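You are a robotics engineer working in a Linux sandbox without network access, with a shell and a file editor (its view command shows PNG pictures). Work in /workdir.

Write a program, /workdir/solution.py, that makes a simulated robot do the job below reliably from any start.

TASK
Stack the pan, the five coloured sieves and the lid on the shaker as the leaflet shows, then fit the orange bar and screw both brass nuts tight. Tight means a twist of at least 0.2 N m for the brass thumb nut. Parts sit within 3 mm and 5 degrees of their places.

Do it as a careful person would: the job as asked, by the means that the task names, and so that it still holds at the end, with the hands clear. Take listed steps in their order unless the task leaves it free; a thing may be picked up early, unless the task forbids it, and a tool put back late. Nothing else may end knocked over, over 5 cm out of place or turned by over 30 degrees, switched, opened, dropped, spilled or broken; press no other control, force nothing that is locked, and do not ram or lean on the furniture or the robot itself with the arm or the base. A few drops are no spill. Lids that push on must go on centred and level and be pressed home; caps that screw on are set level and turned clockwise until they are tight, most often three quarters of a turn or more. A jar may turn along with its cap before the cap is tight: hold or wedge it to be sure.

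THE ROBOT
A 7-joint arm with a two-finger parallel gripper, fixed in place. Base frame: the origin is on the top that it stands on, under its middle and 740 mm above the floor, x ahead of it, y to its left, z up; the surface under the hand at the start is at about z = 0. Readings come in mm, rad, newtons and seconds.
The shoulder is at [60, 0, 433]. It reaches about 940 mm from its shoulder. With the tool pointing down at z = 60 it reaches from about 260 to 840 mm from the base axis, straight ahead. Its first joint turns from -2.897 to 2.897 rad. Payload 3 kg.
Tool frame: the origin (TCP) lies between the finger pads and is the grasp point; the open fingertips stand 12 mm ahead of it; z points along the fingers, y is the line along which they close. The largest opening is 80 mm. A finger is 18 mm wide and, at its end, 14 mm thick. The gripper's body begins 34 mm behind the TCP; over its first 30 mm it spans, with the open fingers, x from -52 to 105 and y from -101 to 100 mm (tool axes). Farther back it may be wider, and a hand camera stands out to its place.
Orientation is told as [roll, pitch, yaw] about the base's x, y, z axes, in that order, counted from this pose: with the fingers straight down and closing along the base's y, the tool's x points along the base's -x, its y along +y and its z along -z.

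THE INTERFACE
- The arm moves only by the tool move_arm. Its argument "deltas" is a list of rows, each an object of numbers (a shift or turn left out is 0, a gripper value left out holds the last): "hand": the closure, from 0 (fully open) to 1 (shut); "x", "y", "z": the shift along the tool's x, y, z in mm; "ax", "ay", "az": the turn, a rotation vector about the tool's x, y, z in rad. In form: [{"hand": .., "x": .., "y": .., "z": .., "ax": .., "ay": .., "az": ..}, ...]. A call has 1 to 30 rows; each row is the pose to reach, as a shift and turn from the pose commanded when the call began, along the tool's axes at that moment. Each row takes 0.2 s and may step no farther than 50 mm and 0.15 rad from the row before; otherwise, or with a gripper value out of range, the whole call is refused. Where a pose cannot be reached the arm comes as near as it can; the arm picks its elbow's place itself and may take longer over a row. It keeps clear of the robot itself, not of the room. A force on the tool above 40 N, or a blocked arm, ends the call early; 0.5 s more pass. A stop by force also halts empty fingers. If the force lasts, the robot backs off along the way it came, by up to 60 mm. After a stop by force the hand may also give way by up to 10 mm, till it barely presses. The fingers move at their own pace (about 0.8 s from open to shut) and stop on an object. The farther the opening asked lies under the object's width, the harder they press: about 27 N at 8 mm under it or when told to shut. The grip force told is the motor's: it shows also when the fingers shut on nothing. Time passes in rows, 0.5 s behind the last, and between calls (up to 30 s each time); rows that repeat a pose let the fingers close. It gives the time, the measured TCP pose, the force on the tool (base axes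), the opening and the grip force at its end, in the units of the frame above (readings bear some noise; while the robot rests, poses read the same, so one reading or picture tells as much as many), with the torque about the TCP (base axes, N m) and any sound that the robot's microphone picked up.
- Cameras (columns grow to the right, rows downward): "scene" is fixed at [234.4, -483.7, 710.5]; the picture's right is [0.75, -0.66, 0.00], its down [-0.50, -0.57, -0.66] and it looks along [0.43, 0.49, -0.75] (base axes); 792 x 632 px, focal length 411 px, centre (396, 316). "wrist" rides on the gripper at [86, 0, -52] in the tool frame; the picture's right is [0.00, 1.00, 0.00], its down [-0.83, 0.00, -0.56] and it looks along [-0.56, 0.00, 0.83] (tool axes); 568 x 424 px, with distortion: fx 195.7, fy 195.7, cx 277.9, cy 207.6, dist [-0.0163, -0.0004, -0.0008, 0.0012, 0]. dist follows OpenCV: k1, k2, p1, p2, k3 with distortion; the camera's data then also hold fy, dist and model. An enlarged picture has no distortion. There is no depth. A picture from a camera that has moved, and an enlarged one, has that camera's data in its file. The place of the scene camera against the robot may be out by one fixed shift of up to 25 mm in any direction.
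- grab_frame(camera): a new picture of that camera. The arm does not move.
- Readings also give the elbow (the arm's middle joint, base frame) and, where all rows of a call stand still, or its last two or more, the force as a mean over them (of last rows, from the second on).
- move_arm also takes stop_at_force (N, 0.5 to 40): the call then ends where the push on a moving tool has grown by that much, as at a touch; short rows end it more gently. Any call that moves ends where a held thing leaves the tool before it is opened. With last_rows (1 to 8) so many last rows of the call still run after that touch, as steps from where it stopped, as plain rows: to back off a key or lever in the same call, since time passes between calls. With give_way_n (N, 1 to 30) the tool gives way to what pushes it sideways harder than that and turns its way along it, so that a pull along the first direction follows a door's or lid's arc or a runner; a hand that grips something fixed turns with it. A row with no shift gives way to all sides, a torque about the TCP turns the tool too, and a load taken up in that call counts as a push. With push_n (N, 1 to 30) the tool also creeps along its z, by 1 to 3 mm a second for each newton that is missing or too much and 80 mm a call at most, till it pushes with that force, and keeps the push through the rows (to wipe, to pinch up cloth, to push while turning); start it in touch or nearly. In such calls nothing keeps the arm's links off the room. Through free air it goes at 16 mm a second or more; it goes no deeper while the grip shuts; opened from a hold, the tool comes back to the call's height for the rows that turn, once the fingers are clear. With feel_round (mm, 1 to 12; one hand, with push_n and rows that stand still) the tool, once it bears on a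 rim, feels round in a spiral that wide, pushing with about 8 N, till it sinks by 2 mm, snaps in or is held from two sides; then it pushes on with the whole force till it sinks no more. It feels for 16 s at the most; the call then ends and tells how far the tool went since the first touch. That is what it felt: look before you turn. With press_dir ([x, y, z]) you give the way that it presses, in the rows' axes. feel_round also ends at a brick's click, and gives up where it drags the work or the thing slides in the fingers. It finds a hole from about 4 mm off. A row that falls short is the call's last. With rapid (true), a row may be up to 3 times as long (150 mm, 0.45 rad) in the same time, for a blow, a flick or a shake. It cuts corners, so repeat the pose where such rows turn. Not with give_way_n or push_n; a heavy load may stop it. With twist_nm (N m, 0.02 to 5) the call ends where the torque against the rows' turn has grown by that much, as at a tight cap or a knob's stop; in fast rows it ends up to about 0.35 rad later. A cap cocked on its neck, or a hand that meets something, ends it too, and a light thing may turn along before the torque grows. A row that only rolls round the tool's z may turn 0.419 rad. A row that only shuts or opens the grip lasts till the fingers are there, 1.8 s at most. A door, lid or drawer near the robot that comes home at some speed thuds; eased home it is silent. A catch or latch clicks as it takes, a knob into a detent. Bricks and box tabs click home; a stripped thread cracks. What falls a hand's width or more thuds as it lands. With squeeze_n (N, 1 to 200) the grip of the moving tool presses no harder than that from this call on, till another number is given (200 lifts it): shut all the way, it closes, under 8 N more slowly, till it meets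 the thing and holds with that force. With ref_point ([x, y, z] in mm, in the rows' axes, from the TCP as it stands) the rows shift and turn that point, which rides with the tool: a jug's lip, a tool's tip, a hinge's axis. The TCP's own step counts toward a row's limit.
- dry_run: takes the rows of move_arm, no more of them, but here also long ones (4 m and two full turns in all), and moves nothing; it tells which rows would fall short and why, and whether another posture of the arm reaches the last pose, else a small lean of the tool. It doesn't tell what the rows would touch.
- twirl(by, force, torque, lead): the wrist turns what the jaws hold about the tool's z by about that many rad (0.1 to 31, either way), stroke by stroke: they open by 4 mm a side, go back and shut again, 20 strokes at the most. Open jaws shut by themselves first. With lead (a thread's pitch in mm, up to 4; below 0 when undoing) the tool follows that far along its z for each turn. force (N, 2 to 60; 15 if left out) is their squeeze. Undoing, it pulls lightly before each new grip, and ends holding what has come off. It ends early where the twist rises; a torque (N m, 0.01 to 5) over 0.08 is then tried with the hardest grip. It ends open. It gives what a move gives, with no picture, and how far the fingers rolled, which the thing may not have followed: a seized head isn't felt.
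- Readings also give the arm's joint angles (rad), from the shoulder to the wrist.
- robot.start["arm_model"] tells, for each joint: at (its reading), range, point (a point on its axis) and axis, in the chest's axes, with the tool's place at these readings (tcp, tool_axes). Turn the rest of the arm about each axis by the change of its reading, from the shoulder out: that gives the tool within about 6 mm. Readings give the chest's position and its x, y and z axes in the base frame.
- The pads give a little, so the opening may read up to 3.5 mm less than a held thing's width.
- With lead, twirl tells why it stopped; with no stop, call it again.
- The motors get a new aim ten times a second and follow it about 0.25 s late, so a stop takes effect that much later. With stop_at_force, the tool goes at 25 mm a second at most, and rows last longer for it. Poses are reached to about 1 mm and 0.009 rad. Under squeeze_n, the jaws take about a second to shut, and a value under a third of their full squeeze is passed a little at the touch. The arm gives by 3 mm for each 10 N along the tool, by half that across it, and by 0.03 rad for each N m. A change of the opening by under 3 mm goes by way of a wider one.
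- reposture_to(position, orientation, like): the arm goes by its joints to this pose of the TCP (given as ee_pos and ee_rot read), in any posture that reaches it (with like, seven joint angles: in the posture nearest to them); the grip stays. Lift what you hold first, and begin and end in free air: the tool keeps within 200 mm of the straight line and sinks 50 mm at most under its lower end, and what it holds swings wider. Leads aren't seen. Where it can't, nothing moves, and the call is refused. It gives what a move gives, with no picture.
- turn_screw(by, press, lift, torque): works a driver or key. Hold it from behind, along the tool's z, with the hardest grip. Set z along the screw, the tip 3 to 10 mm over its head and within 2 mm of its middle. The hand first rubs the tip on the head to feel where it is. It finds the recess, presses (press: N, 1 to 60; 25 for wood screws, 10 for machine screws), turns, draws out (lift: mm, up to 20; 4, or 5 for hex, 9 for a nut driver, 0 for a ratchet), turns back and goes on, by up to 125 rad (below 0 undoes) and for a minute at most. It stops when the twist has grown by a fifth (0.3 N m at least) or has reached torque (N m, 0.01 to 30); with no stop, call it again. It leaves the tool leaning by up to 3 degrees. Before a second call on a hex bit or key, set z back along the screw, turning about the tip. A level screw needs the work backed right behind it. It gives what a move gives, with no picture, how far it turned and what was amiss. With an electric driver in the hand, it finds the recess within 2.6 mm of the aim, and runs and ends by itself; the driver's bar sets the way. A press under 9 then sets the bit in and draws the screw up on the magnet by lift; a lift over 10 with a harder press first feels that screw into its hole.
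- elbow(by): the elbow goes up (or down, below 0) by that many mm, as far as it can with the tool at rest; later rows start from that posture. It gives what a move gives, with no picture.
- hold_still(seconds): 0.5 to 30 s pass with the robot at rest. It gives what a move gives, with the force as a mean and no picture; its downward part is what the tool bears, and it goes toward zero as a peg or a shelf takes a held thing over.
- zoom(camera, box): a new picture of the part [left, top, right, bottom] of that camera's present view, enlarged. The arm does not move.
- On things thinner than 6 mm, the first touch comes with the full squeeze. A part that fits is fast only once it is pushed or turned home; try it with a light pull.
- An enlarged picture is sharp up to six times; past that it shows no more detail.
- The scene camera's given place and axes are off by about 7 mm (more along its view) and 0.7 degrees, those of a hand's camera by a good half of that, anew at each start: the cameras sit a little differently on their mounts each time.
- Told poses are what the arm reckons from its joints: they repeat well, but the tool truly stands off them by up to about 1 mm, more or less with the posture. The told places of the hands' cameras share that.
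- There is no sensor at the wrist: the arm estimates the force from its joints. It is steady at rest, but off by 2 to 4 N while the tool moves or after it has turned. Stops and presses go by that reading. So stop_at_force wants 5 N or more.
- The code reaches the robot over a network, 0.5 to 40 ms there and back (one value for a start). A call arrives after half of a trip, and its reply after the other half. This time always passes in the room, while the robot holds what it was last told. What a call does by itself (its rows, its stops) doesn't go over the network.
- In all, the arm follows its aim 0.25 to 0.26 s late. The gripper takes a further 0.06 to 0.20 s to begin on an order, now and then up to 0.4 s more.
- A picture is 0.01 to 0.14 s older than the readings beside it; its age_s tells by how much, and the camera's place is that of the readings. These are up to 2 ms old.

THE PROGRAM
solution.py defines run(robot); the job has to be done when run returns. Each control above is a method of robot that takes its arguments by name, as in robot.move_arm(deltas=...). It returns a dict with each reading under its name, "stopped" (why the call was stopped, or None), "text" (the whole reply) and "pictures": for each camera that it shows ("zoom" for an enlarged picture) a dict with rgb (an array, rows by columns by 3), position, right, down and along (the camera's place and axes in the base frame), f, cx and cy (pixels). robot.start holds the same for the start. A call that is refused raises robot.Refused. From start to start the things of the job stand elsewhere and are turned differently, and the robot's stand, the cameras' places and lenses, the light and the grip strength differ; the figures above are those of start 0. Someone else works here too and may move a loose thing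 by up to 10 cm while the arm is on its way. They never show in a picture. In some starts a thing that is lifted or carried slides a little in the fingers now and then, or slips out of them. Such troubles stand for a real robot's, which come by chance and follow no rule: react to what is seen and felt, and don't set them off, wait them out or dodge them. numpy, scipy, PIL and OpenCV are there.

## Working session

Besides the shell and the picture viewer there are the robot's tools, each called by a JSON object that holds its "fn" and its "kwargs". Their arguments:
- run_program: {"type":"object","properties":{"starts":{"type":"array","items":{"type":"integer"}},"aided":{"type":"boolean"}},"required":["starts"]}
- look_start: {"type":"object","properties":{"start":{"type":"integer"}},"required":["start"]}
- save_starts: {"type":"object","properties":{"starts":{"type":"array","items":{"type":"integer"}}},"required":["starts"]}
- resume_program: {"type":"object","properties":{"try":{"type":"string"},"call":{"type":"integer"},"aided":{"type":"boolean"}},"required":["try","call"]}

Start 0 reads:
time_s: 0.0
ee_pos: [423.1, -26.0, 410.7]
ee_rot: [0.0, 0.0, 0.0]
force: [0.0, 0.0, 0.0]
ft_torque: [0.0, 0.0, 0.0]
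gripper_width: 79.9
finger_force: 0.2
joint angles: [-0.028, -0.552, -0.042, 2.665, -0.024, 1.028, -0.051]
elbow: [-36.1, -1.1, 745.0]
chest position: [0.1, 0.0, 433.0]
chest axes: [[1.0, 0.0, 0.0], [0.0, 1.0, 0.0], [0.0, 0.0, 1.0]]
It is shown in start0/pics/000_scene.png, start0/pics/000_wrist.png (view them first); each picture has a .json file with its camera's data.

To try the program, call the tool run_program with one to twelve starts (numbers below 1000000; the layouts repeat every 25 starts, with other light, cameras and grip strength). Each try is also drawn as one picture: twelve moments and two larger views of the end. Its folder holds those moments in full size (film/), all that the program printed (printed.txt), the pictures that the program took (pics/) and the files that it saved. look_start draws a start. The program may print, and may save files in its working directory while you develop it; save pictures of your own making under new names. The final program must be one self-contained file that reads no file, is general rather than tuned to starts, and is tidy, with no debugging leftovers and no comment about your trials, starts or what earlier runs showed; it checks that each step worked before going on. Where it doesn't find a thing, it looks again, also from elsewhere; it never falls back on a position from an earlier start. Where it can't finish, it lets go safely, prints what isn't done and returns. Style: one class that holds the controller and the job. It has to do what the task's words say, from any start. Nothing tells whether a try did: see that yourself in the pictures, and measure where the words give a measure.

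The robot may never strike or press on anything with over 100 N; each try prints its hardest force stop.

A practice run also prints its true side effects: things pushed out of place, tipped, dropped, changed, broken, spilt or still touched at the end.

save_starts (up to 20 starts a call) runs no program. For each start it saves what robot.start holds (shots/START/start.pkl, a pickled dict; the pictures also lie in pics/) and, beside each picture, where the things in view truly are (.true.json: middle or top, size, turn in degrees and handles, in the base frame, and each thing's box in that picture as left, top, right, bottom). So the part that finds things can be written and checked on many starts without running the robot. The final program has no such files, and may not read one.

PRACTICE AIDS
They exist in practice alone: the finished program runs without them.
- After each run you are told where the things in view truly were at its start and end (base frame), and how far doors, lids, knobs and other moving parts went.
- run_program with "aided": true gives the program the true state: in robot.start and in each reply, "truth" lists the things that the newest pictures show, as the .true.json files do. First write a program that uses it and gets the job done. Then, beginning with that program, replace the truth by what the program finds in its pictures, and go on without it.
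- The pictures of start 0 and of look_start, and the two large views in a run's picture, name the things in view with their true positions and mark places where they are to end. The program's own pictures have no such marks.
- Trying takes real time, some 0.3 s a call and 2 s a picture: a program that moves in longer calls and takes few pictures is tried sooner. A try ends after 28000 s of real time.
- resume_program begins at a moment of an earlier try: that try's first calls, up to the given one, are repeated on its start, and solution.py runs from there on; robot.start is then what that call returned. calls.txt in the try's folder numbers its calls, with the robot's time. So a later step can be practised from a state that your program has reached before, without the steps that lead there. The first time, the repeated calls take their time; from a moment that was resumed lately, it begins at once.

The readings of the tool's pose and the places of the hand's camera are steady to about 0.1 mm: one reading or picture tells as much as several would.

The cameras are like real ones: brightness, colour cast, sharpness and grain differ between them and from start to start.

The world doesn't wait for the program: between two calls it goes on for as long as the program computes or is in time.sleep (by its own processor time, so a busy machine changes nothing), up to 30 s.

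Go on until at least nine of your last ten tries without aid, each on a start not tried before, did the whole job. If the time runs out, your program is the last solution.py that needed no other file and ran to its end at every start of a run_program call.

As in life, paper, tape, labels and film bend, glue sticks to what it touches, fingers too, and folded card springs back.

```bash
cd /workdir; ls -laR . | head -50; cat start0/pics/*.json; nproc; python3 -c "import cv2,scipy,numpy;print(cv2.__version__,scipy.__version__,numpy.__version__)"
```

```text
.:
total 16
drwxr-xr-x  4 agent agent 4096 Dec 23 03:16 .
drwxr-xr-x 22 root  root  4096 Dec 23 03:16 ..
drwxr-xr-x  2 agent agent 4096 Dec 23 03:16 pics
drwxr-xr-x  3 agent agent 4096 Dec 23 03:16 start0

./pics:
total 8
drwxr-xr-x 2 agent agent 4096 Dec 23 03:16 .
drwxr-xr-x 4 agent agent 4096 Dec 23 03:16 ..

./start0:
total 12
drwxr-xr-x 3 agent agent 4096 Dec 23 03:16 .
drwxr-xr-x 4 agent agent 4096 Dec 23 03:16 ..
drwxr-xr-x 2 agent agent 4096 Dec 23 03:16 pics

./start0/pics:
total 1056
drwxr-xr-x 2 agent agent   4096 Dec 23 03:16 .
drwxr-xr-x 3 agent agent   4096 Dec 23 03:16 ..
-rw-r--r-- 1 agent agent    195 Jan  1  1970 000_scene.json
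-rw-r--r-- 1 agent agent 714241 Jan  1  1970 000_scene.png
-rw-r--r-- 1 agent agent    274 Jan  1  1970 000_wrist.json
-rw-r--r-- 1 agent agent 345228 Jan  1  1970 000_wrist.png
{"position": [234.4, -483.7, 710.5], "right": [0.7487, -0.6629, 0.0], "down": [-0.5004, -0.5651, -0.6559], "along": [0.4348, 0.4911, -0.7548], "f": 410.8, "cx": 396.0, "cy": 316.0, "age_s": 0.04}{"position": [335.9, -25.3, 463.8], "right": [-0.0003, 1.0, -0.0004], "down": [0.8268, 0.0005, 0.5626], "along": [0.5626, -0.0001, -0.8268], "f": 195.7, "cx": 277.9, "cy": 207.6, "fy": 195.7, "dist": [-0.0163, -0.0004, -0.0008, 0.0012, 0], "model": "radial", "age_s": 0.045}2
4.12.0 1.16.1 2.3.5
```

View /workdir/start0/pics/000_scene.png

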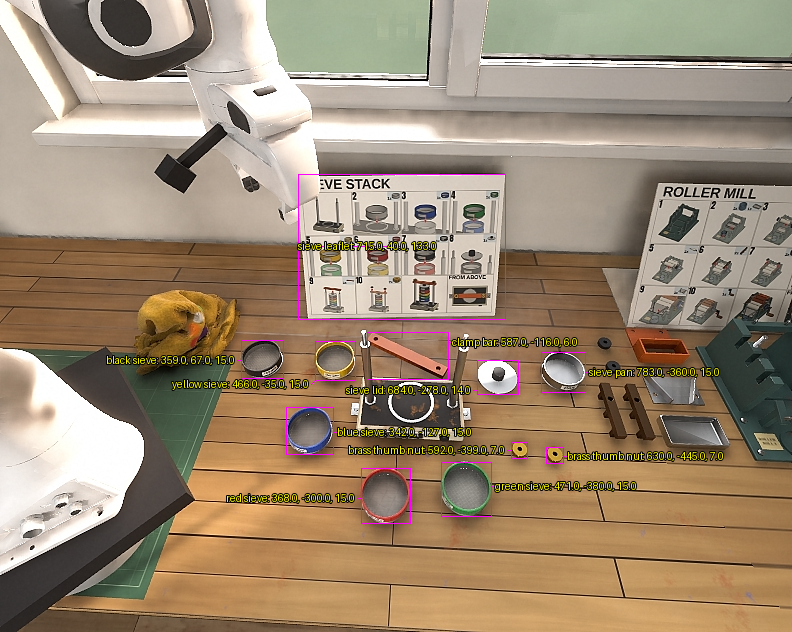

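View /workdir/start0/pics/000_wrist.png

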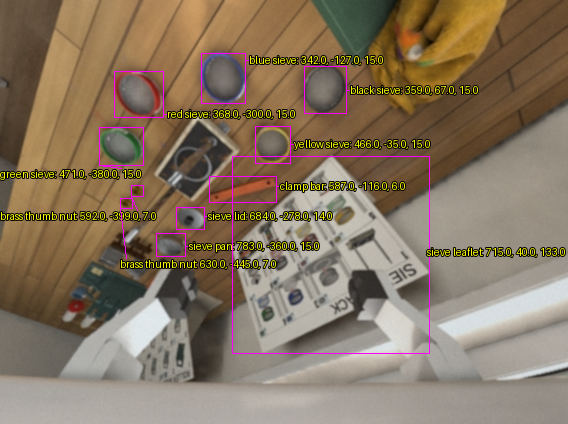

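{"fn": "save_starts", "kwargs": {"starts": [0,1,2,3,4,5,6,7,8,9,10,11,12,13,14,15,16,17,18,19]}}

```text
shots/0: start.pkl, pics/000_scene.true.json, pics/000_wrist.true.json
shots/1: start.pkl, pics/000_scene.true.json, pics/000_wrist.true.json
shots/2: start.pkl, pics/000_scene.true.json, pics/000_wrist.true.json
shots/3: start.pkl, pics/000_scene.true.json, pics/000_wrist.true.json
shots/4: start.pkl, pics/000_scene.true.json, pics/000_wrist.true.json
shots/5: start.pkl, pics/000_scene.true.json, pics/000_wrist.true.json
shots/6: start.pkl, pics/000_scene.true.json, pics/000_wrist.true.json
shots/7: start.pkl, pics/000_scene.true.json, pics/000_wrist.true.json
shots/8: start.pkl, pics/000_scene.true.json, pics/000_wrist.true.json
shots/9: start.pkl, pics/000_scene.true.json, pics/000_wrist.true.json
shots/10: start.pkl, pics/000_scene.true.json, pics/000_wrist.true.json
shots/11: start.pkl, pics/000_scene.true.json, pics/000_wrist.true.json
shots/12: start.pkl, pics/000_scene.true.json, pics/000_wrist.true.json
shots/13: start.pkl, pics/000_scene.true.json, pics/000_wrist.true.json
shots/14: start.pkl, pics/000_scene.true.json, pics/000_wrist.true.json
shots/15: start.pkl, pics/000_scene.true.json, pics/000_wrist.true.json
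shots/16: start.pkl, pics/000_scene.true.json, pics/000_wrist.true.json
shots/17: start.pkl, pics/000_scene.true.json, pics/000_wrist.true.json
shots/18: start.pkl, pics/000_scene.true.json, pics/000_wrist.true.json
shots/19: start.pkl, pics/000_scene.true.json, pics/000_wrist.true.json
```

{"fn": "save_starts", "kwargs": {"starts": [20,21,22,23,24,25,26,27,28,29,30,31,32,33,34,35,36,37,38,39]}}

```text
shots/20: start.pkl, pics/000_scene.true.json, pics/000_wrist.true.json
shots/21: start.pkl, pics/000_scene.true.json, pics/000_wrist.true.json
shots/22: start.pkl, pics/000_scene.true.json, pics/000_wrist.true.json
shots/23: start.pkl, pics/000_scene.true.json, pics/000_wrist.true.json
shots/24: start.pkl, pics/000_scene.true.json, pics/000_wrist.true.json
shots/25: start.pkl, pics/000_scene.true.json, pics/000_wrist.true.json
shots/26: start.pkl, pics/000_scene.true.json, pics/000_wrist.true.json
shots/27: start.pkl, pics/000_scene.true.json, pics/000_wrist.true.json
shots/28: start.pkl, pics/000_scene.true.json, pics/000_wrist.true.json
shots/29: start.pkl, pics/000_scene.true.json, pics/000_wrist.true.json
shots/30: start.pkl, pics/000_scene.true.json, pics/000_wrist.true.json
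shots/31: start.pkl, pics/000_scene.true.json, pics/000_wrist.true.json
shots/32: start.pkl, pics/000_scene.true.json, pics/000_wrist.true.json
shots/33: start.pkl, pics/000_scene.true.json, pics/000_wrist.true.json
shots/34: start.pkl, pics/000_scene.true.json, pics/000_wrist.true.json
shots/35: start.pkl, pics/000_scene.true.json, pics/000_wrist.true.json
shots/36: start.pkl, pics/000_scene.true.json, pics/000_wrist.true.json
shots/37: start.pkl, pics/000_scene.true.json, pics/000_wrist.true.json
shots/38: start.pkl, pics/000_scene.true.json, pics/000_wrist.true.json
shots/39: start.pkl, pics/000_scene.true.json, pics/000_wrist.true.json
```

```bash
cd /workdir; ls -R shots/0; cat shots/0/pics/000_scene.true.json; echo; python3 -c "
import pickle
d=pickle.load(open('shots/0/start.pkl','rb'))
for k,v in d.items():
    if k=='pictures':
        for c,p in v.items(): print(c,{a:(b.shape if hasattr(b,'shape') and a=='rgb' else b) for a,b in p.items()})
    else: print(k,v)
"
```

```text
shots/0:
pics
start.pkl

shots/0/pics:
000_scene.json
000_scene.png
000_scene.true.json
000_wrist.json
000_wrist.png
000_wrist.true.json
{"time_s": 0.0, "things": [{"name": "sieve pan", "centre": [783.0, -360.0, 15.0], "size": [78.0, 78.0, 30.0], "yaw": -37.0, "tilt": 0, "foot_top_z": [0.0, 30.0], "box": [541, 352, 585, 392]}, {"name": "blue sieve", "centre": [342.0, -127.0, 15.0], "size": [78.0, 78.0, 30.0], "yaw": -66.0, "tilt": 0, "foot_top_z": [0.0, 30.0], "box": [286, 407, 333, 454]}, {"name": "green sieve", "centre": [471.0, -380.0, 15.0], "size": [78.0, 78.0, 30.0], "yaw": 76.0, "tilt": 0, "foot_top_z": [0.0, 30.0], "box": [441, 462, 491, 516]}, {"name": "yellow sieve", "centre": [466.0, -35.0, 15.0], "size": [78.0, 78.0, 30.0], "yaw": -47.0, "tilt": 0, "foot_top_z": [0.0, 30.0], "box":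 [315, 341, 355, 380]}, {"name": "red sieve", "centre": [368.0, -300.0, 15.0], "size": [78.0, 78.0, 30.0], "yaw": -70.0, "tilt": 0, "foot_top_z": [0.0, 30.0], "box": [361, 468, 410, 523]}, {"name": "black sieve", "centre": [359.0, 67.0, 15.0], "size": [78.0, 78.0, 30.0], "yaw": -6.0, "tilt": 0, "foot_top_z": [0.0, 30.0], "box": [241, 340, 283, 378]}, {"name": "sieve lid", "centre": [684.0, -278.0, 14.0], "size": [78.0, 78.0, 27.0], "yaw": -150.0, "tilt": 0, "foot_top_z": [0.0, 27.0], "box": [477, 360, 518, 394]}, {"name": "clamp bar", "centre": [587.0, -116.0, 6.0], "size": [180.0, 24.0, 12.0], "yaw": -73.0, "tilt": 0, "foot_top_z": [0.0, 12.0], "box": [367, 332, 448, 379]}, {"name": "brass thumb nut", "centre": [592.0, -399.0, 7.0], "size": [27.0, 27.0, 14.0], "yaw": -113.0, "tilt": 0, "foot_top_z": [0.0, 14.0], "box": [511, 442, 527, 458]}, {"name": "brass thumb nut", "centre": [630.0, -445.0, 7.0], "size": [27.0, 27.0, 14.0], "yaw": -101.0, "tilt": 0, "foot_top_z": [0.0, 14.0], "box": [546, 447, 563, 463]}, {"name": "sieve leaflet", "centre": [715.0, 40.0, 133.0], "size": [420.0, 193.0, 265.0], "yaw": -41.0, "tilt": 0, "foot_top_z": [0.0, 265.0], "box": [298, 174, 505, 319]}]}
stopped None
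text time_s: 0.0
ee_pos: [423.1, -26.0, 410.7]
ee_rot: [0.0, 0.0, 0.0]
force: [0.0, 0.0, 0.0]
ft_torque: [0.0, 0.0, 0.0]
gripper_width: 79.9
finger_force: 0.2
joint angles: [-0.028, -0.552, -0.042, 2.665, -0.024, 1.028, -0.051]
elbow: [-36.1, -1.1, 745.0]
chest position: [0.1, 0.0, 433.0]
chest axes: [[1.0, 0.0, 0.0], [0.0, 1.0, 0.0], [0.0, 0.0, 1.0]]
time_s 0.0
ee_pos [423.1, -26.0, 410.7]
ee_rot [0.0, 0.0, 0.0]
force [0.0, 0.0, 0.0]
ft_torque [0.0, 0.0, 0.0]
gripper_width 79.9
finger_force 0.2
joint angles [-0.028, -0.552, -0.042, 2.665, -0.024, 1.028, -0.051]
elbow [-36.1, -1.1, 745.0]
chest position [0.1, 0.0, 433.0]
chest axes [[1.0, 0.0, 0.0], [0.0, 1.0, 0.0], [0.0, 0.0, 1.0]]
scene {'position': array([ 234.4, -483.7,  710.5]), 'right': array([ 0.7487, -0.6629,  0.    ]), 'down': array([-0.5004, -0.5651, -0.6559]), 'along': array([ 0.4348,  0.4911, -0.7548]), 'f': 410.8, 'cx': 396.0, 'cy': 316.0, 'age_s': 0.04, 'rgb': (632, 792, 3)}
wrist {'position': array([335.9, -25.3, 463.8]), 'right': array([-3.e-04,  1.e+00, -4.e-04]), 'down': array([8.268e-01, 5.000e-04, 5.626e-01]), 'along': array([ 5.626e-01, -1.000e-04, -8.268e-01]), 'f': 195.7, 'cx': 277.9, 'cy': 207.6, 'fy': 195.7, 'dist': array([-0.0163, -0.0004, -0.0008,  0.0012,  0.    ]), 'model': 'radial', 'age_s': 0.045, 'rgb': (424, 568, 3)}
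arm_model {'at': [-0.02845, -0.55222, -0.04119, 2.66547, -0.02496, 1.02817, -0.05061], 'range': [[-2.86234, 2.86234], [-1.72788, 1.72788], [-2.86234, 2.86234], [0.10472, 3.03687], [-2.86234, 2.86234], [-0.57596, 3.12414], [-3.64774, 2.07694]], 'point': [[60.0, 0.0, 0.0], [60.0, 0.0, 0.0], [-105.7, 4.7, 269.1], [-35.6, -0.7, 312.3], [335.2, -21.5, 184.6], [335.2, -21.5, 184.6], [423.1, -26.0, 77.6]], 'axis': [[0.0, 0.0, 1.0], [0.0285, 0.9996, 0.0], [-0.5243, 0.015, 0.8514], [0.0636, 0.9977, 0.0216], [0.8552, -0.0433, -0.5164], [0.0507, 0.9987, 0.0002], [-0.0001, 0.0002, -1.0]], 'slides': [False, False, False, False, False, False, False], 'tcp': [423.1, -26.0, -22.4], 'tool_axes': [[-1.0, 0.0001, 0.0001], [0.0001, 1.0, 0.0002], [-0.0001, 0.0002, -1.0]]}
```

View /workdir/shots/1/pics/000_scene.png

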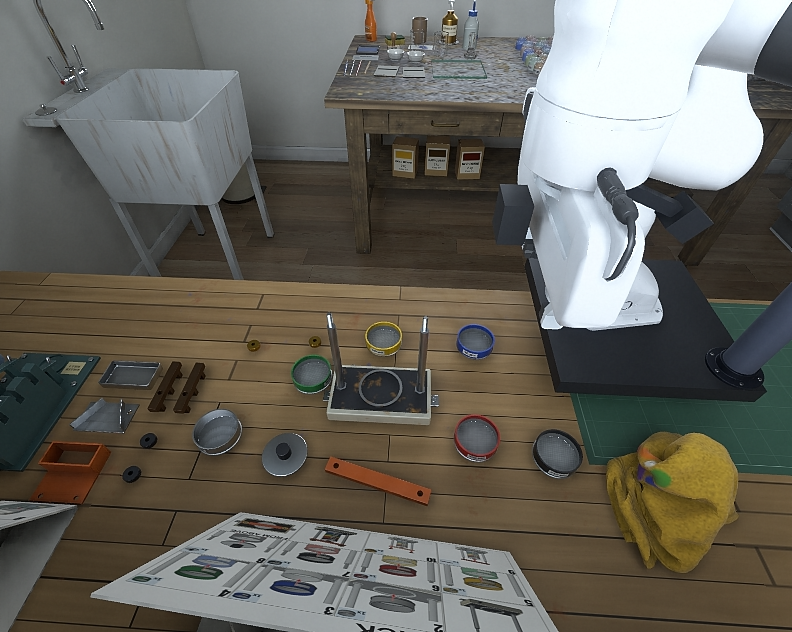

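```bash
cd /workdir; mkdir -p dev; cat > dev/mont.py <<'E'
import cv2,sys,numpy as np
def mont(ims,cols,out,scale=1.0,labels=None):
    ims=[cv2.imread(i) if isinstance(i,str) else i for i in ims]
    ims=[cv2.resize(i,None,fx=scale,fy=scale,interpolation=cv2.INTER_AREA if scale<1 else cv2.INTER_CUBIC) for i in ims]
    h=max(i.shape[0] for i in ims);w=max(i.shape[1] for i in ims)
    rows=(len(ims)+cols-1)//cols
    M=np.zeros((rows*h,cols*w,3),np.uint8)
    for k,i in enumerate(ims):
        r,c=divmod(k,cols);M[r*h:r*h+i.shape[0],c*w:c*w+i.shape[1]]=i
        if labels: cv2.putText(M,str(labels[k]),(c*w+5,r*h+22),0,0.7,(0,255,255),2)
    cv2.imwrite(out,M)
if __name__=='__main__':
    mont(sys.argv[4:],int(sys.argv[2]),sys.argv[1],float(sys.argv[3]),[s.split('/')[-1][:-4] for s in sys.argv[4:]])
E
python3 -c "
import sys;sys.path.insert(0,'dev')
from mont import mont
for a in range(0,27,9):
    mont([f'shots/{i}/pics/000_scene.png' for i in range(a,a+9)],3,f'dev/m{a}.png',0.8,list(range(a,a+9)))
import pickle,json,numpy as np
for i in range(40):
    d=pickle.load(open(f'shots/{i}/start.pkl','rb'))
    t=json.load(open(f'shots/{i}/pics/000_scene.true.json'))['things']
    s=d['pictures']['scene'];w=d['pictures']['wrist']
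    print(i,d['ee_pos'],d['ee_rot'],d['chest position'],'S',s['position'],s['f'],s['rgb'].shape[:2],'W',np.round(w['position']-d['ee_pos']),w['f'],w['rgb'].shape[:2],np.round(w['along'],2))
    if i<25: print('    ',' '.join(f\"{x['name'].replace('sieve','').strip()[:5]}({x['centre'][0]:.0f},{x['centre'][1]:.0f},{x['centre'][2]:.0f})\" for x in t), [x['yaw'] for x in t if 'leaf' in x['name']])
"
```

```text
0 [423.1, -26.0, 410.7] [0.0, 0.0, 0.0] [0.1, 0.0, 433.0] S [ 234.4 -483.7  710.5] 410.8 (632, 792) W [-87.   1.  53.] 195.7 (424, 568) [ 0.56 -0.   -0.83]
     pan(783,-360,15) blue(342,-127,15) green(471,-380,15) yello(466,-35,15) red(368,-300,15) black(359,67,15) lid(684,-278,14) clamp(587,-116,6) brass(592,-399,7) brass(630,-445,7) leafl(715,40,133) [-41.0]
1 [289.3, 339.3, 444.2] [0.0, 0.001, 0.0] [0.1, 0.1, 432.9] S [401.  627.6 711.1] 409.2 (632, 792) W [-87.   0.  53.] 195.7 (424, 568) [ 0.56 -0.   -0.83]
     pan(745,299,15) blue(270,64,15) green(601,167,15) yello(465,68,15) red(284,285,15) black(148,306,15) lid(618,329,14) clamp(453,366,6) brass(742,96,7) brass(613,78,7) leafl(464,540,133) [-4.0]
2 [421.4, -240.8, 382.0] [0.0, 0.0, 0.0] [-0.0, 0.1, 432.9] S [393.  474.1 556. ] 378.9 (632, 792) W [-87.  -1.  54.] 195.7 (424, 568) [ 0.56 -0.   -0.83]
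     pan(740,-318,15) blue(225,31,15) green(609,-359,15) yello(442,24,15) red(307,-156,15) black(401,179,15) lid(660,-220,14) clamp(552,-99,6) brass(474,-351,7) brass(569,-180,7) []
3 [254.2, -346.6, 408.3] [0.0, 0.0, 0.002] [-0.2, -0.1, 432.9] S [397.1 475.6 713.2] 295.8 (632, 792) W [-86.   1.  53.] 195.7 (424, 568) [ 0.56  0.   -0.83]
     pan(817,-204,15) blue(206,18,15) green(495,-363,15) yello(424,77,15) red(352,-38,15) black(341,-210,15) lid(658,-324,14) clamp(545,-68,6) brass(602,-385,7) brass(663,-147,7) []
4 [266.1, -363.5, 377.7] [0.002, 0.0, 0.0] [-0.1, 0.0, 432.9] S [ 393.8 -484.3  547.5] 298.4 (632, 792) W [-85.  -0.  54.] 195.7 (424, 568) [ 0.56  0.   -0.83]
     pan(656,-262,15) blue(224,-12,15) green(457,-389,15) yello(373,-292,15) red(293,-186,15) black(327,111,15) lid(568,-430,14) clamp(448,-24,6) brass(605,-152,7) brass(714,-189,7) []
5 [254.9, 410.0, 405.1] [0.002, 0.004, -0.003] [-0.1, 0.1, 433.0] S [398.9 623.7 555.8] 402.0 (632, 792) W [-85.   0.  53.] 195.7 (424, 568) [ 0.56 -0.   -0.83]
     pan(750,258,15) blue(233,109,15) green(576,79,15) yello(324,335,15) red(432,17,15) black(203,266,15) lid(627,220,14) clamp(478,345,6) brass(766,23,7) brass(723,373,7) leafl(478,526,133) [1.0]
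6 [414.5, -317.0, 430.1] [-0.002, -0.002, 0.002] [0.0, -0.0, 433.0] S [ 391.3 -489.8  705.7] 338.9 (632, 792) W [-86.   0.  53.] 195.7 (424, 568) [ 0.56 -0.   -0.83]
     pan(284,-763,15) blue(16,-456,15) green(-7,-658,15) yello(296,-292,15) red(27,-311,15) black(187,-273,15) lid(260,-628,14) clamp(293,-461,6) brass(78,-783,7) brass(161,-616,7) leafl(482,-426,133) [-90.0]
7 [422.9, 125.2, 402.3] [0.0, 0.0, 0.0] [-0.2, -0.0, 433.1] S [ 238.2 -482.3  554.2] 323.6 (632, 792) W [-86.   0.  53.] 195.7 (424, 568) [ 0.56 -0.   -0.83]
     pan(710,-347,15) blue(239,-32,15) green(449,-457,15) yello(419,56,15) red(553,-69,15) black(292,115,15) lid(652,-203,14) clamp(327,-176,6) brass(606,-341,7) brass(525,-310,7) yello(241,270,35) leafl(711,23,133) [-42.0]
8 [235.5, -332.3, 447.9] [0.0, 0.0, 0.002] [-0.1, -0.1, 433.2] S [ 391.3 -488.8  706. ] 355.5 (632, 792) W [-88.   1.  53.] 195.7 (424, 568) [ 0.56 -0.   -0.83]
     pan(728,-313,15) blue(218,-33,15) green(609,-380,15) yello(410,13,15) red(294,-222,15) black(295,107,15) lid(613,-229,14) clamp(420,-351,6) brass(688,-120,7) brass(581,-295,7) []
9 [425.1, -25.7, 415.4] [-0.002, 0.0, 0.0] [-0.0, -0.0, 432.9] S [ 394.  -630.5  709.8] 344.0 (632, 792) W [-87.  -1.  54.] 195.7 (424, 568) [ 0.56 -0.   -0.83]
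     pan(598,-329,15) blue(302,-87,15) green(471,-383,15) yello(459,13,15) red(371,-295,15) black(329,129,15) lid(721,-288,14) clamp(574,-103,6) brass(516,-467,7) brass(653,-487,7) leafl(685,38,133) [-46.0]
10 [536.2, 40.3, 376.0] [0.0, 0.0, 0.0] [-0.1, -0.0, 433.0] S [ 402.5 -627.9  711.4] 374.9 (632, 792) W [-87.  -1.  54.] 195.7 (424, 568) [ 0.56 -0.   -0.83]
     pan(654,-397,15) blue(248,35,15) green(682,-227,15) yello(409,-34,15) red(399,-287,15) black(358,131,15) lid(463,-421,14) clamp(579,-83,6) brass(850,-224,7) brass(783,-353,7) leafl(713,64,133) [-46.0]
11 [105.7, -367.1, 452.1] [0.0, 0.0, 0.001] [-0.0, 0.1, 433.0] S [ 217.9 -494.   702.9] 308.0 (632, 792) W [-87.  -1.  54.] 195.7 (424, 568) [ 0.56 -0.   -0.83]
     pan(764,-349,15) blue(221,-41,15) green(509,-522,15) yello(461,10,15) red(355,-125,15) black(413,144,15) lid(671,-281,14) clamp(580,-117,6) brass(707,-457,7) brass(625,-510,7) []
12 [322.6, 300.0, 449.7] [0.0, 0.0, 0.0] [-0.2, -0.2, 433.1] S [215.9 493.1 703.4] 303.1 (632, 792) W [-87.   0.  54.] 195.7 (424, 568) [ 0.56 -0.   -0.83]
     pan(305,786,15) blue(-45,263,15) green(332,575,15) yello(316,352,15) red(108,298,15) black(-170,388,15) lid(219,677,14) clamp(48,528,6) brass(457,462,7) brass(476,601,7) []
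13 [477.8, -13.3, 357.4] [0.0, 0.002, 0.0] [-0.0, -0.0, 432.9] S [  70.8 -630.8  558.8] 326.3 (632, 792) W [-86.   1.  54.] 195.7 (424, 568) [ 0.56 -0.   -0.83]
     pan(765,-312,15) blue(240,-71,15) green(538,-563,15) yello(634,-129,15) red(395,-98,15) black(471,-1,15) lid(558,-358,14) clamp(342,-296,6) brass(448,-401,7) brass(515,-442,7) leafl(738,26,133) [-39.0]
14 [-120.6, -451.5, 452.4] [0.0, 0.002, 0.0] [0.1, 0.1, 433.1] S [ 211.1 -639.   705.5] 265.4 (632, 792) W [-86.   1.  53.] 195.7 (424, 568) [ 0.56  0.   -0.83]
     pan(326,-735,15) blue(12,-177,15) green(24,-604,15) yello(216,-275,15) red(58,-287,15) black(-65,-414,15) lid(235,-625,14) clamp(239,-448,6) brass(107,-645,7) brass(-26,-791,7) []
15 [466.8, 308.7, 351.6] [0.0, 0.0, 0.0] [-0.1, -0.2, 433.0] S [231.4 481.1 551.2] 332.1 (632, 792) W [-87.  -1.  53.] 195.7 (424, 568) [ 0.56 -0.   -0.83]
     pan(757,303,15) blue(277,146,15) green(585,9,15) yello(318,293,15) red(455,68,15) black(141,243,15) lid(712,104,14) clamp(496,344,6) brass(667,308,7) brass(688,381,7) leafl(387,533,133) [-4.0]
16 [411.7, -256.6, 396.3] [0.0, 0.0, 0.0] [-0.0, -0.0, 433.1] S [ 222.7 -631.5  708.7] 316.9 (632, 792) W [-87.   1.  54.] 195.7 (424, 568) [ 0.56  0.   -0.83]
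     pan(717,-263,15) blue(272,40,15) green(498,-368,15) yello(387,-35,15) red(370,-319,15) black(400,142,15) lid(444,-480,14) clamp(575,-75,6) brass(608,-196,7) brass(823,-311,7) []
17 [472.9, 107.4, 367.8] [0.0, 0.0, 0.004] [0.1, 0.0, 433.0] S [  71.9 -490.2  713.2] 372.5 (632, 792) W [-86.   1.  52.] 195.7 (424, 568) [ 0.56  0.   -0.83]
     pan(860,-271,15) blue(244,-29,15) green(547,-415,15) yello(379,-274,15) red(424,-39,15) black(346,104,15) lid(687,-306,14) clamp(315,-175,6) brass(486,-356,7) brass(770,-380,7) leafl(741,31,133) yello(277,234,35) [-40.0]
18 [474.9, 240.6, 402.9] [0.002, -0.002, 0.0] [-0.0, 0.2, 433.0] S [ 233.6 -481.3  712.3] 332.7 (632, 792) W [-87.   1.  54.] 195.7 (424, 568) [ 0.56  0.   -0.83]
     pan(741,333,15) blue(277,144,15) green(637,-4,15) yello(340,340,15) red(484,35,15) black(160,388,15) lid(650,211,14) clamp(577,342,6) brass(610,113,7) brass(758,69,7) leafl(505,532,133) [0.0]
19 [473.4, 106.5, 412.9] [0.0, 0.0, 0.0] [0.1, -0.2, 433.1] S [  72.1 -491.2  712.9] 355.7 (632, 792) W [-86.   0.  53.] 195.7 (424, 568) [ 0.56  0.   -0.83]
     pan(780,-347,15) blue(248,-24,15) green(421,-413,15) yello(479,-57,15) red(305,-283,15) black(351,44,15) lid(711,-242,14) clamp(468,-287,6) brass(607,-468,7) brass(638,-413,7) yello(277,234,35) []
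20 [422.7, 85.0, 448.8] [0.0, 0.0, 0.002] [-0.1, 0.0, 432.9] S [  72.4 -634.2  717.4] 388.5 (632, 792) W [-87.   0.  53.] 195.7 (424, 568) [ 0.56  0.   -0.83]
     pan(874,-204,15) blue(258,-3,15) green(636,-424,15) yello(406,-312,15) red(320,-197,15) black(370,108,15) lid(698,-296,14) clamp(561,-120,6) brass(453,-455,7) brass(496,-398,7) leafl(658,80,133) [-53.0]
21 [411.3, -257.1, 369.5] [-0.002, 0.0, 0.0] [-0.0, -0.0, 433.0] S [208.8 623.3 719.9] 299.6 (632, 792) W [-87.  -1.  53.] 195.7 (424, 568) [ 0.56 -0.   -0.83]
     pan(390,-362,15) blue(211,34,15) green(608,-154,15) yello(321,-42,15) red(482,-5,15) black(349,133,15) lid(620,-321,14) clamp(760,-220,6) brass(462,-298,7) brass(492,-506,7) []
22 [475.7, 83.9, 431.6] [0.0, 0.0, 0.0] [0.1, 0.0, 432.9] S [ 241.7 -489.1  713.4] 311.0 (632, 792) W [-86.   1.  54.] 195.7 (424, 568) [ 0.56 -0.   -0.83]
     pan(569,-538,15) blue(475,-16,15) green(619,-390,15) yello(626,-117,15) red(318,-143,15) black(342,154,15) lid(678,-297,14) clamp(496,-386,6) brass(733,-362,7) brass(739,-187,7) leafl(744,20,133) [-44.0]
23 [195.3, 517.6, 369.7] [0.0, 0.0, 0.0] [-0.0, -0.0, 432.9] S [384.4 644.4 546.8] 265.4 (632, 792) W [-86.   1.  53.] 195.7 (424, 568) [ 0.56 -0.   -0.83]
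     pan(293,775,15) blue(-96,303,15) green(346,459,15) yello(3,468,15) red(69,343,15) black(310,326,15) lid(454,548,14) clamp(144,621,6) brass(398,659,7) brass(290,651,7) leafl(-23,735,133) [39.0]
24 [182.1, -474.5, 427.5] [0.0, 0.002, 0.002] [0.1, 0.0, 432.9] S [ 51.  474.5 714.8] 333.4 (632, 792) W [-86.  -1.  53.] 195.7 (424, 568) [ 0.56 -0.   -0.83]
     pan(829,-253,15) blue(300,-291,15) green(623,-389,15) yello(432,-342,15) red(384,-43,15) black(328,70,15) lid(699,-304,14) clamp(569,-92,6) brass(577,-454,7) brass(534,-424,7) []
25 [158.6, -359.6, 431.0] [0.0, 0.0, 0.0] [-0.1, 0.0, 433.3] S [ 401.  -625.7  713. ] 302.7 (632, 792) W [-87.   1.  53.] 195.7 (424, 568) [ 0.56 -0.   -0.83]
26 [427.7, 102.1, 414.3] [0.0, 0.0, 0.0] [-0.1, -0.2, 432.9] S [228.5 482.2 708.8] 358.7 (632, 792) W [-86.  -1.  53.] 195.7 (424, 568) [ 0.56 -0.   -0.83]
27 [141.7, -417.6, 383.5] [0.0, 0.0, 0.0] [-0.2, 0.2, 432.9] S [404.  475.  714.2] 340.9 (632, 792) W [-87.   1.  53.] 195.7 (424, 568) [ 0.56  0.   -0.83]
28 [446.4, 38.9, 442.7] [0.0, 0.0, 0.0] [-0.1, 0.1, 432.9] S [236.9 489.1 709.2] 295.6 (632, 792) W [-87.   1.  54.] 195.7 (424, 568) [ 0.56  0.   -0.83]
29 [485.0, 24.1, 446.5] [0.0, -0.002, -0.002] [0.0, 0.1, 433.0] S [221.  474.7 714.6] 395.0 (632, 792) W [-87.   0.  53.] 195.7 (424, 568) [ 0.56 -0.   -0.83]
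30 [358.0, 418.1, 395.1] [0.002, 0.0, -0.003] [-0.1, 0.1, 433.0] S [ 222.7 -472.9  717.2] 299.7 (632, 792) W [-87.   1.  53.] 195.7 (424, 568) [ 0.56 -0.   -0.83]
31 [129.2, -352.3, 452.9] [0.0, 0.0, 0.0] [-0.1, -0.1, 432.8] S [ 383.9 -493.1  707.9] 351.0 (632, 792) W [-87.   1.  53.] 195.7 (424, 568) [ 0.56 -0.   -0.83]
32 [187.2, -439.2, 384.9] [0.0, 0.0, 0.0] [-0.1, -0.2, 433.0] S [409.  473.4 557.9] 305.7 (632, 792) W [-85.   0.  53.] 195.7 (424, 568) [ 0.56 -0.   -0.83]
33 [287.8, -432.5, 379.9] [0.0, 0.0, 0.0] [0.1, -0.1, 433.1] S [ 403.7 -623.8  556.1] 314.5 (632, 792) W [-85.   1.  54.] 195.7 (424, 568) [ 0.56 -0.   -0.83]
34 [421.8, -239.5, 371.9] [0.0, 0.002, 0.0] [-0.1, 0.1, 433.1] S [ 230.6 -629.7  712. ] 311.1 (632, 792) W [-85.   1.  54.] 195.7 (424, 568) [ 0.56 -0.   -0.83]
35 [452.4, -175.5, 368.1] [0.002, 0.0, 0.0] [0.1, 0.1, 432.9] S [ 71.7 486.  715.2] 397.4 (632, 792) W [-87.  -1.  53.] 195.7 (424, 568) [ 0.56  0.   -0.83]
36 [354.6, -216.1, 454.8] [0.0, 0.0, 0.0] [-0.2, 0.0, 432.9] S [  62.3 -631.9  710.6] 317.1 (632, 792) W [-86.   1.  53.] 195.7 (424, 568) [ 0.56 -0.   -0.83]
37 [279.3, 432.8, 409.1] [0.0, 0.002, 0.002] [0.0, 0.1, 433.0] S [ 62.4 640.2 706.4] 340.4 (632, 792) W [-89.  -1.  52.] 195.7 (424, 568) [ 0.56  0.   -0.83]
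38 [194.3, -383.9, 458.4] [0.0, 0.0, 0.0] [-0.0, -0.0, 433.0] S [  73.5 -483.1  559.9] 319.1 (632, 792) W [-86.  -1.  54.] 195.7 (424, 568) [ 0.56  0.   -0.83]
39 [-144.5, -368.4, 410.2] [0.002, 0.002, 0.0] [-0.0, 0.0, 433.0] S [  47.2 -494.1  703. ] 296.1 (632, 792) W [-86.  -1.  53.] 195.7 (424, 568) [ 0.56  0.   -0.83]
```

View /workdir/dev/m0.png

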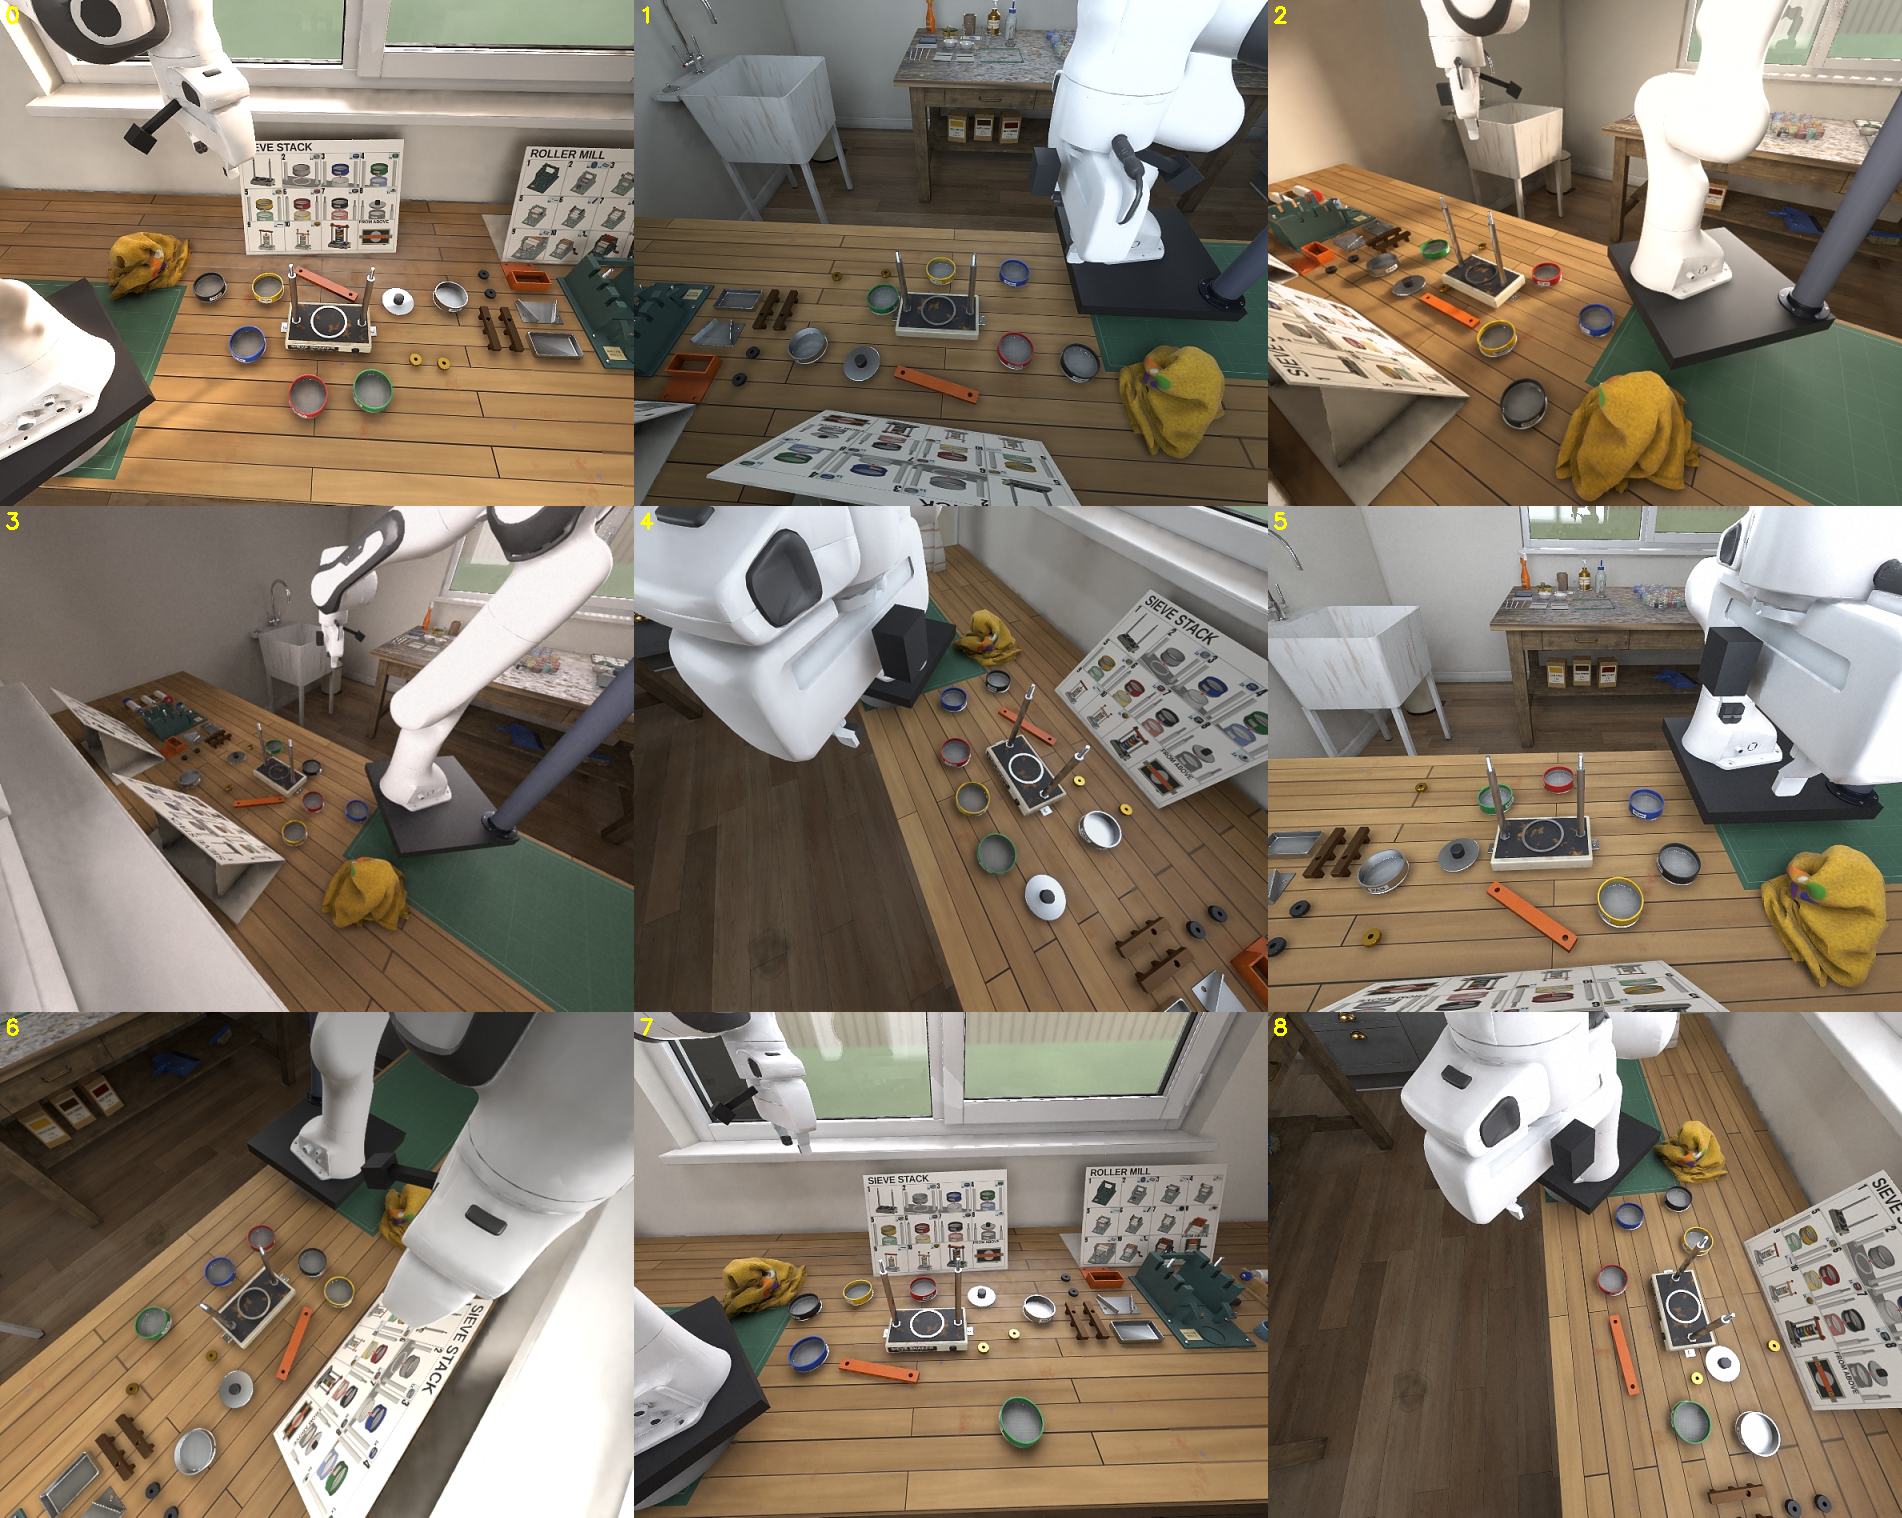

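```bash
cd /workdir; cat > solution.py <<'E'
def run(robot):
    print([m for m in dir(robot) if not m.startswith('_')])
    r=robot.move_arm(deltas=[{"y":40*i,"z":-10*i} for i in range(1,6)])
    print(r['text'], r.keys(), r['pictures'].keys())
    for b in ([295,165,510,325],[300,185,405,265],[400,185,505,265],[300,240,405,320],[400,240,505,320],[340,320,485,445],[470,340,595,410],[275,400,345,460],[500,425,575,475],[355,455,500,530]):
        r=robot.zoom(camera='scene',box=b)
        p=r['pictures']['zoom']
        print(r['text'],{k:(v.shape if k=='rgb' else v) for k,v in p.items()})
    r=robot.zoom(camera='wrist',box=[50,60,200,200])
    p=r['pictures']['zoom']
    print(r['text'],{k:(v.shape if k=='rgb' else v) for k,v in p.items()})
    print(r.get('truth'))
E
```

```text
(no output)
```

{"fn": "run_program", "kwargs": {"starts": [0], "aided": true}}

```text
start 0: the program ran to its end; ended at 2 s after 12 calls; force stops 0; side effects: none; picture: runs/003_start0/film.png
truly, at the start (base frame, mm): sieve pan middle [783.0, -360.0, 15.0], turned -37.0 degrees; blue sieve middle [342.0, -127.0, 15.0], turned -66.0 degrees; green sieve middle [471.0, -380.0, 15.0], turned 76.0 degrees; yellow sieve middle [466.0, -35.0, 15.0], turned -47.0 degrees; red sieve middle [368.0, -300.0, 15.0], turned -70.0 degrees; black sieve middle [359.0, 67.0, 15.0], turned -6.0 degrees; sieve lid middle [684.0, -278.0, 14.0], turned -150.0 degrees; clamp bar middle [587.0, -116.0, 6.0], turned -73.0 degrees; brass thumb nut middle [592.0, -399.0, 7.0], turned -113.0 degrees; brass thumb nut middle [630.0, -445.0, 7.0], turned -101.0 degrees; sieve leaflet middle [715.0, 40.0, 133.0], turned -41.0 degrees
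truly, at the end (base frame, mm): sieve pan middle [783.0, -360.0, 15.0], turned -37.0 degrees; blue sieve middle [342.0, -127.0, 15.0], turned -66.0 degrees; green sieve middle [471.0, -380.0, 15.0], turned 76.0 degrees; yellow sieve middle [466.0, -35.0, 15.0], turned -47.0 degrees; red sieve middle [368.0, -300.0, 15.0], turned -70.0 degrees; black sieve middle [359.0, 67.0, 15.0], turned -6.0 degrees; sieve lid middle [684.0, -278.0, 14.0], turned -150.0 degrees; clamp bar middle [587.0, -116.0, 6.0], turned -73.0 degrees; brass thumb nut middle [592.0, -399.0, 7.0], turned -113.0 degrees; brass thumb nut middle [630.0, -445.0, 7.0], turned -101.0 degrees
 0.7487, -0.6629,  0.    ]), 'down': array([-0.5004, -0.5651, -0.6559]), 'along': array([ 0.4348,  0.4911, -0.7548]), 'f': 4327.4, 'cx': 1301.9, 'cy': -884.8, 'age_s': 0.031, 'rgb': (632, 792, 3)}
10.56 times; it has an f, cx and cy of its own {'position': array([ 234.4, -483.7,  710.5]), 'right': array([ 0.7487, -0.6629,  0.    ]), 'down': array([-0.5004, -0.5651, -0.6559]), 'along': array([ 0.4348,  0.4911, -0.7548]), 'f': 4338.4, 'cx': -1098.2, 'cy': -1099.0, 'age_s': 0.061, 'rgb': (632, 792, 3)}
5.46 times; it has an f, cx and cy of its own {'position': array([ 234.4, -483.7,  710.5]), 'right': array([ 0.7487, -0.6629,  0.    ]), 'down': array([-0.5004, -0.5651, -0.6559]), 'along': array([ 0.4348,  0.4911, -0.7548]), 'f': 2244.0, 'cx': 223.9, 'cy': -648.1, 'age_s': 0.091, 'rgb': (632, 792, 3)}
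2.90 times; it has an f, cx and cy of its own {'position': array([335.5, 174.8, 513.6]), 'right': array([-6.e-04,  1.e+00, -7.e-04]), 'down': array([8.268e-01, 8.000e-04, 5.625e-01]), 'along': array([ 5.625e-01, -2.000e-04, -8.268e-01]), 'f': 566.8, 'cx': 740.8, 'cy': 443.1, 'age_s': 0.025, 'rgb': (421, 568, 3)}
[{'name': 'sieve pan', 'centre': [783.0, -360.0, 15.0], 'size': [78.0, 78.0, 30.0], 'yaw': -37.0, 'tilt': 0, 'foot_top_z': [0.0, 30.0]}, {'name': 'blue sieve', 'centre': [342.0, -127.0, 15.0], 'size': [78.0, 78.0, 30.0], 'yaw': -66.0, 'tilt': 0, 'foot_top_z': [0.0, 30.0]}, {'name': 'green sieve', 'centre': [471.0, -380.0, 15.0], 'size': [78.0, 78.0, 30.0], 'yaw': 76.0, 'tilt': 0, 'foot_top_z': [0.0, 30.0]}, {'name': 'yellow sieve', 'centre': [466.0, -35.0, 15.0], 'size': [78.0, 78.0, 30.0], 'yaw': -47.0, 'tilt': 0, 'foot_top_z': [0.0, 30.0]}, {'name': 'red sieve', 'centre': [368.0, -300.0, 15.0], 'size': [78.0, 78.0, 30.0], 'yaw': -70.0, 'tilt': 0, 'foot_top_z': [0.0, 30.0]}, {'name': 'black sieve', 'centre': [359.0, 67.0, 15.0], 'size': [78.0, 78.0, 30.0], 'yaw': -6.0, 'tilt': 0, 'foot_top_z': [0.0, 30.0]}, {'name': 'sieve lid', 'centre': [684.0, -278.0, 14.0], 'size': [78.0, 78.0, 27.0], 'yaw': -150.0, 'tilt': 0, 'foot_top_z': [0.0, 27.0]}, {'name': 'clamp bar', 'centre': [587.0, -116.0, 6.0], 'size': [180.0, 24.0, 12.0], 'yaw': -73.0, 'tilt': 0, 'foot_top_z': [0.0, 12.0]}, {'name': 'brass thumb nut', 'centre': [592.0, -399.0, 7.0], 'size': [27.0, 27.0, 14.0], 'yaw': -113.0, 'tilt': 0, 'foot_top_z': [0.0, 14.0]}, {'name': 'brass thumb nut', 'centre': [630.0, -445.0, 7.0], 'size': [27.0, 27.0, 14.0], 'yaw': -101.0, 'tilt': 0, 'foot_top_z': [0.0, 14.0]}]
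```

```bash
cd /workdir; ls -R runs/003_start0 | head -60; head -c 1800 runs/003_start0/printed.txt; cat runs/003_start0/calls.txt
```

```text
runs/003_start0:
calls.txt
film
film.png
pics
printed.txt
solution.py

runs/003_start0/film:
00_0s.png
01_0s.png
02_0s.png
03_0s.png
04_0s.png
05_0s.png
06_2s.png
07_2s.png
08_2s.png
09_2s.png
10_2s.png
11_2s.png

runs/003_start0/pics:
000_scene.json
000_scene.png
000_wrist.json
000_wrist.png
002_zoom.json
002_zoom.png
003_zoom.json
003_zoom.png
004_zoom.json
004_zoom.png
005_zoom.json
005_zoom.png
006_zoom.json
006_zoom.png
007_zoom.json
007_zoom.png
008_zoom.json
008_zoom.png
009_zoom.json
009_zoom.png
010_zoom.json
010_zoom.png
011_zoom.json
011_zoom.png
012_zoom.json
012_zoom.png
['Refused', 'start']
time_s: 1.6
ee_pos: [423.2, 174.6, 460.9]
ee_rot: [-0.003, 0.0, 0.0]
force: [-0.9, -0.8, 0.8]
ft_torque: [0.09, -0.23, 0.04]
gripper_width: 79.9
finger_force: 0.1
joint angles: [0.157, -0.483, 0.262, 2.463, 0.127, 1.152, 0.339]
elbow: [-19.2, 8.9, 750.2]
joints allow a turn about the tool's z of: [2.618, -5.061]
chest position: [0.1, 0.0, 433.0]
chest axes: [[1.0, 0.0001, 0.0], [-0.0001, 1.0, 0.0], [0.0, 0.0, 1.0]] dict_keys(['stopped', 'text', 'time_s', 'ee_pos', 'ee_rot', 'force', 'ft_torque', 'gripper_width', 'finger_force', 'joint angles', 'elbow', "joints allow a turn about the tool's z of", 'chest position', 'chest axes', 'truth', 'pictures']) dict_keys([])
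3.68 times; it has an f, cx and cy of its own {'position': array([ 234.4, -483.7,  710.5]), 'right': array([ 0.7487, -0.6629,  0.    ]), 'down': array([-0.5004, -0.5651, -0.6559]), 'along': array([ 0.4348,  0.4911, -0.7548]), 'f': 1513.4, 'cx': 372.1, 'cy': 577.5, 'age_s': 0.059, 'rgb': (632, 792, 3)}
7.54 times; it has an f, cx and cy of its own {'position': array([ 234.4, -483.7,  710.5]), 'right': array([ 0.7487, -0.6629,  0.    ]), 'down': array([-0.5004, -0.5651, -0.6559]), 'along': array([ 0.4348,  0.4911, -0.7548]), 'f': 3098.8, 'cx': 724.1, 'cy': 1002.4, 'age_s': 0.032, 'rgb': (632, 792, 3)}
7.54 times; it has an f, cx and cy of its own {'position': array([ 234.4, -483.7,  710.5]), 'right': array([ 0.7487, -0.6629,  0.    ]), 'down': array([-0.5004, -0.5651, -0.6559]), 'along': array([ 0.4348,  0.4911, -0.7548]), 'f': 3098.8, 'cx': -30.2, 'cy': 1002.4, 'age_s': 0.072, 'rgb': (632, 792, 3)}
7.54 times; it has an f, cx and cy of its own {'position': array([ 234.4, -483.7,  710.5]), 'right': array([ 0.7487, -0.6629,  0.    ]), 'down': array([-0.5004, -0.5651, -0.6559]), 'along': array(1 1.6 s move_arm
2 1.6 s zoom
3 1.6 s zoom
4 1.6 s zoom
5 1.7 s zoom
6 1.7 s zoom
7 1.7 s zoom
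8 1.8 s zoom
9 1.8 s zoom
10 1.8 s zoom
11 1.9 s zoom
12 1.9 s zoom
```

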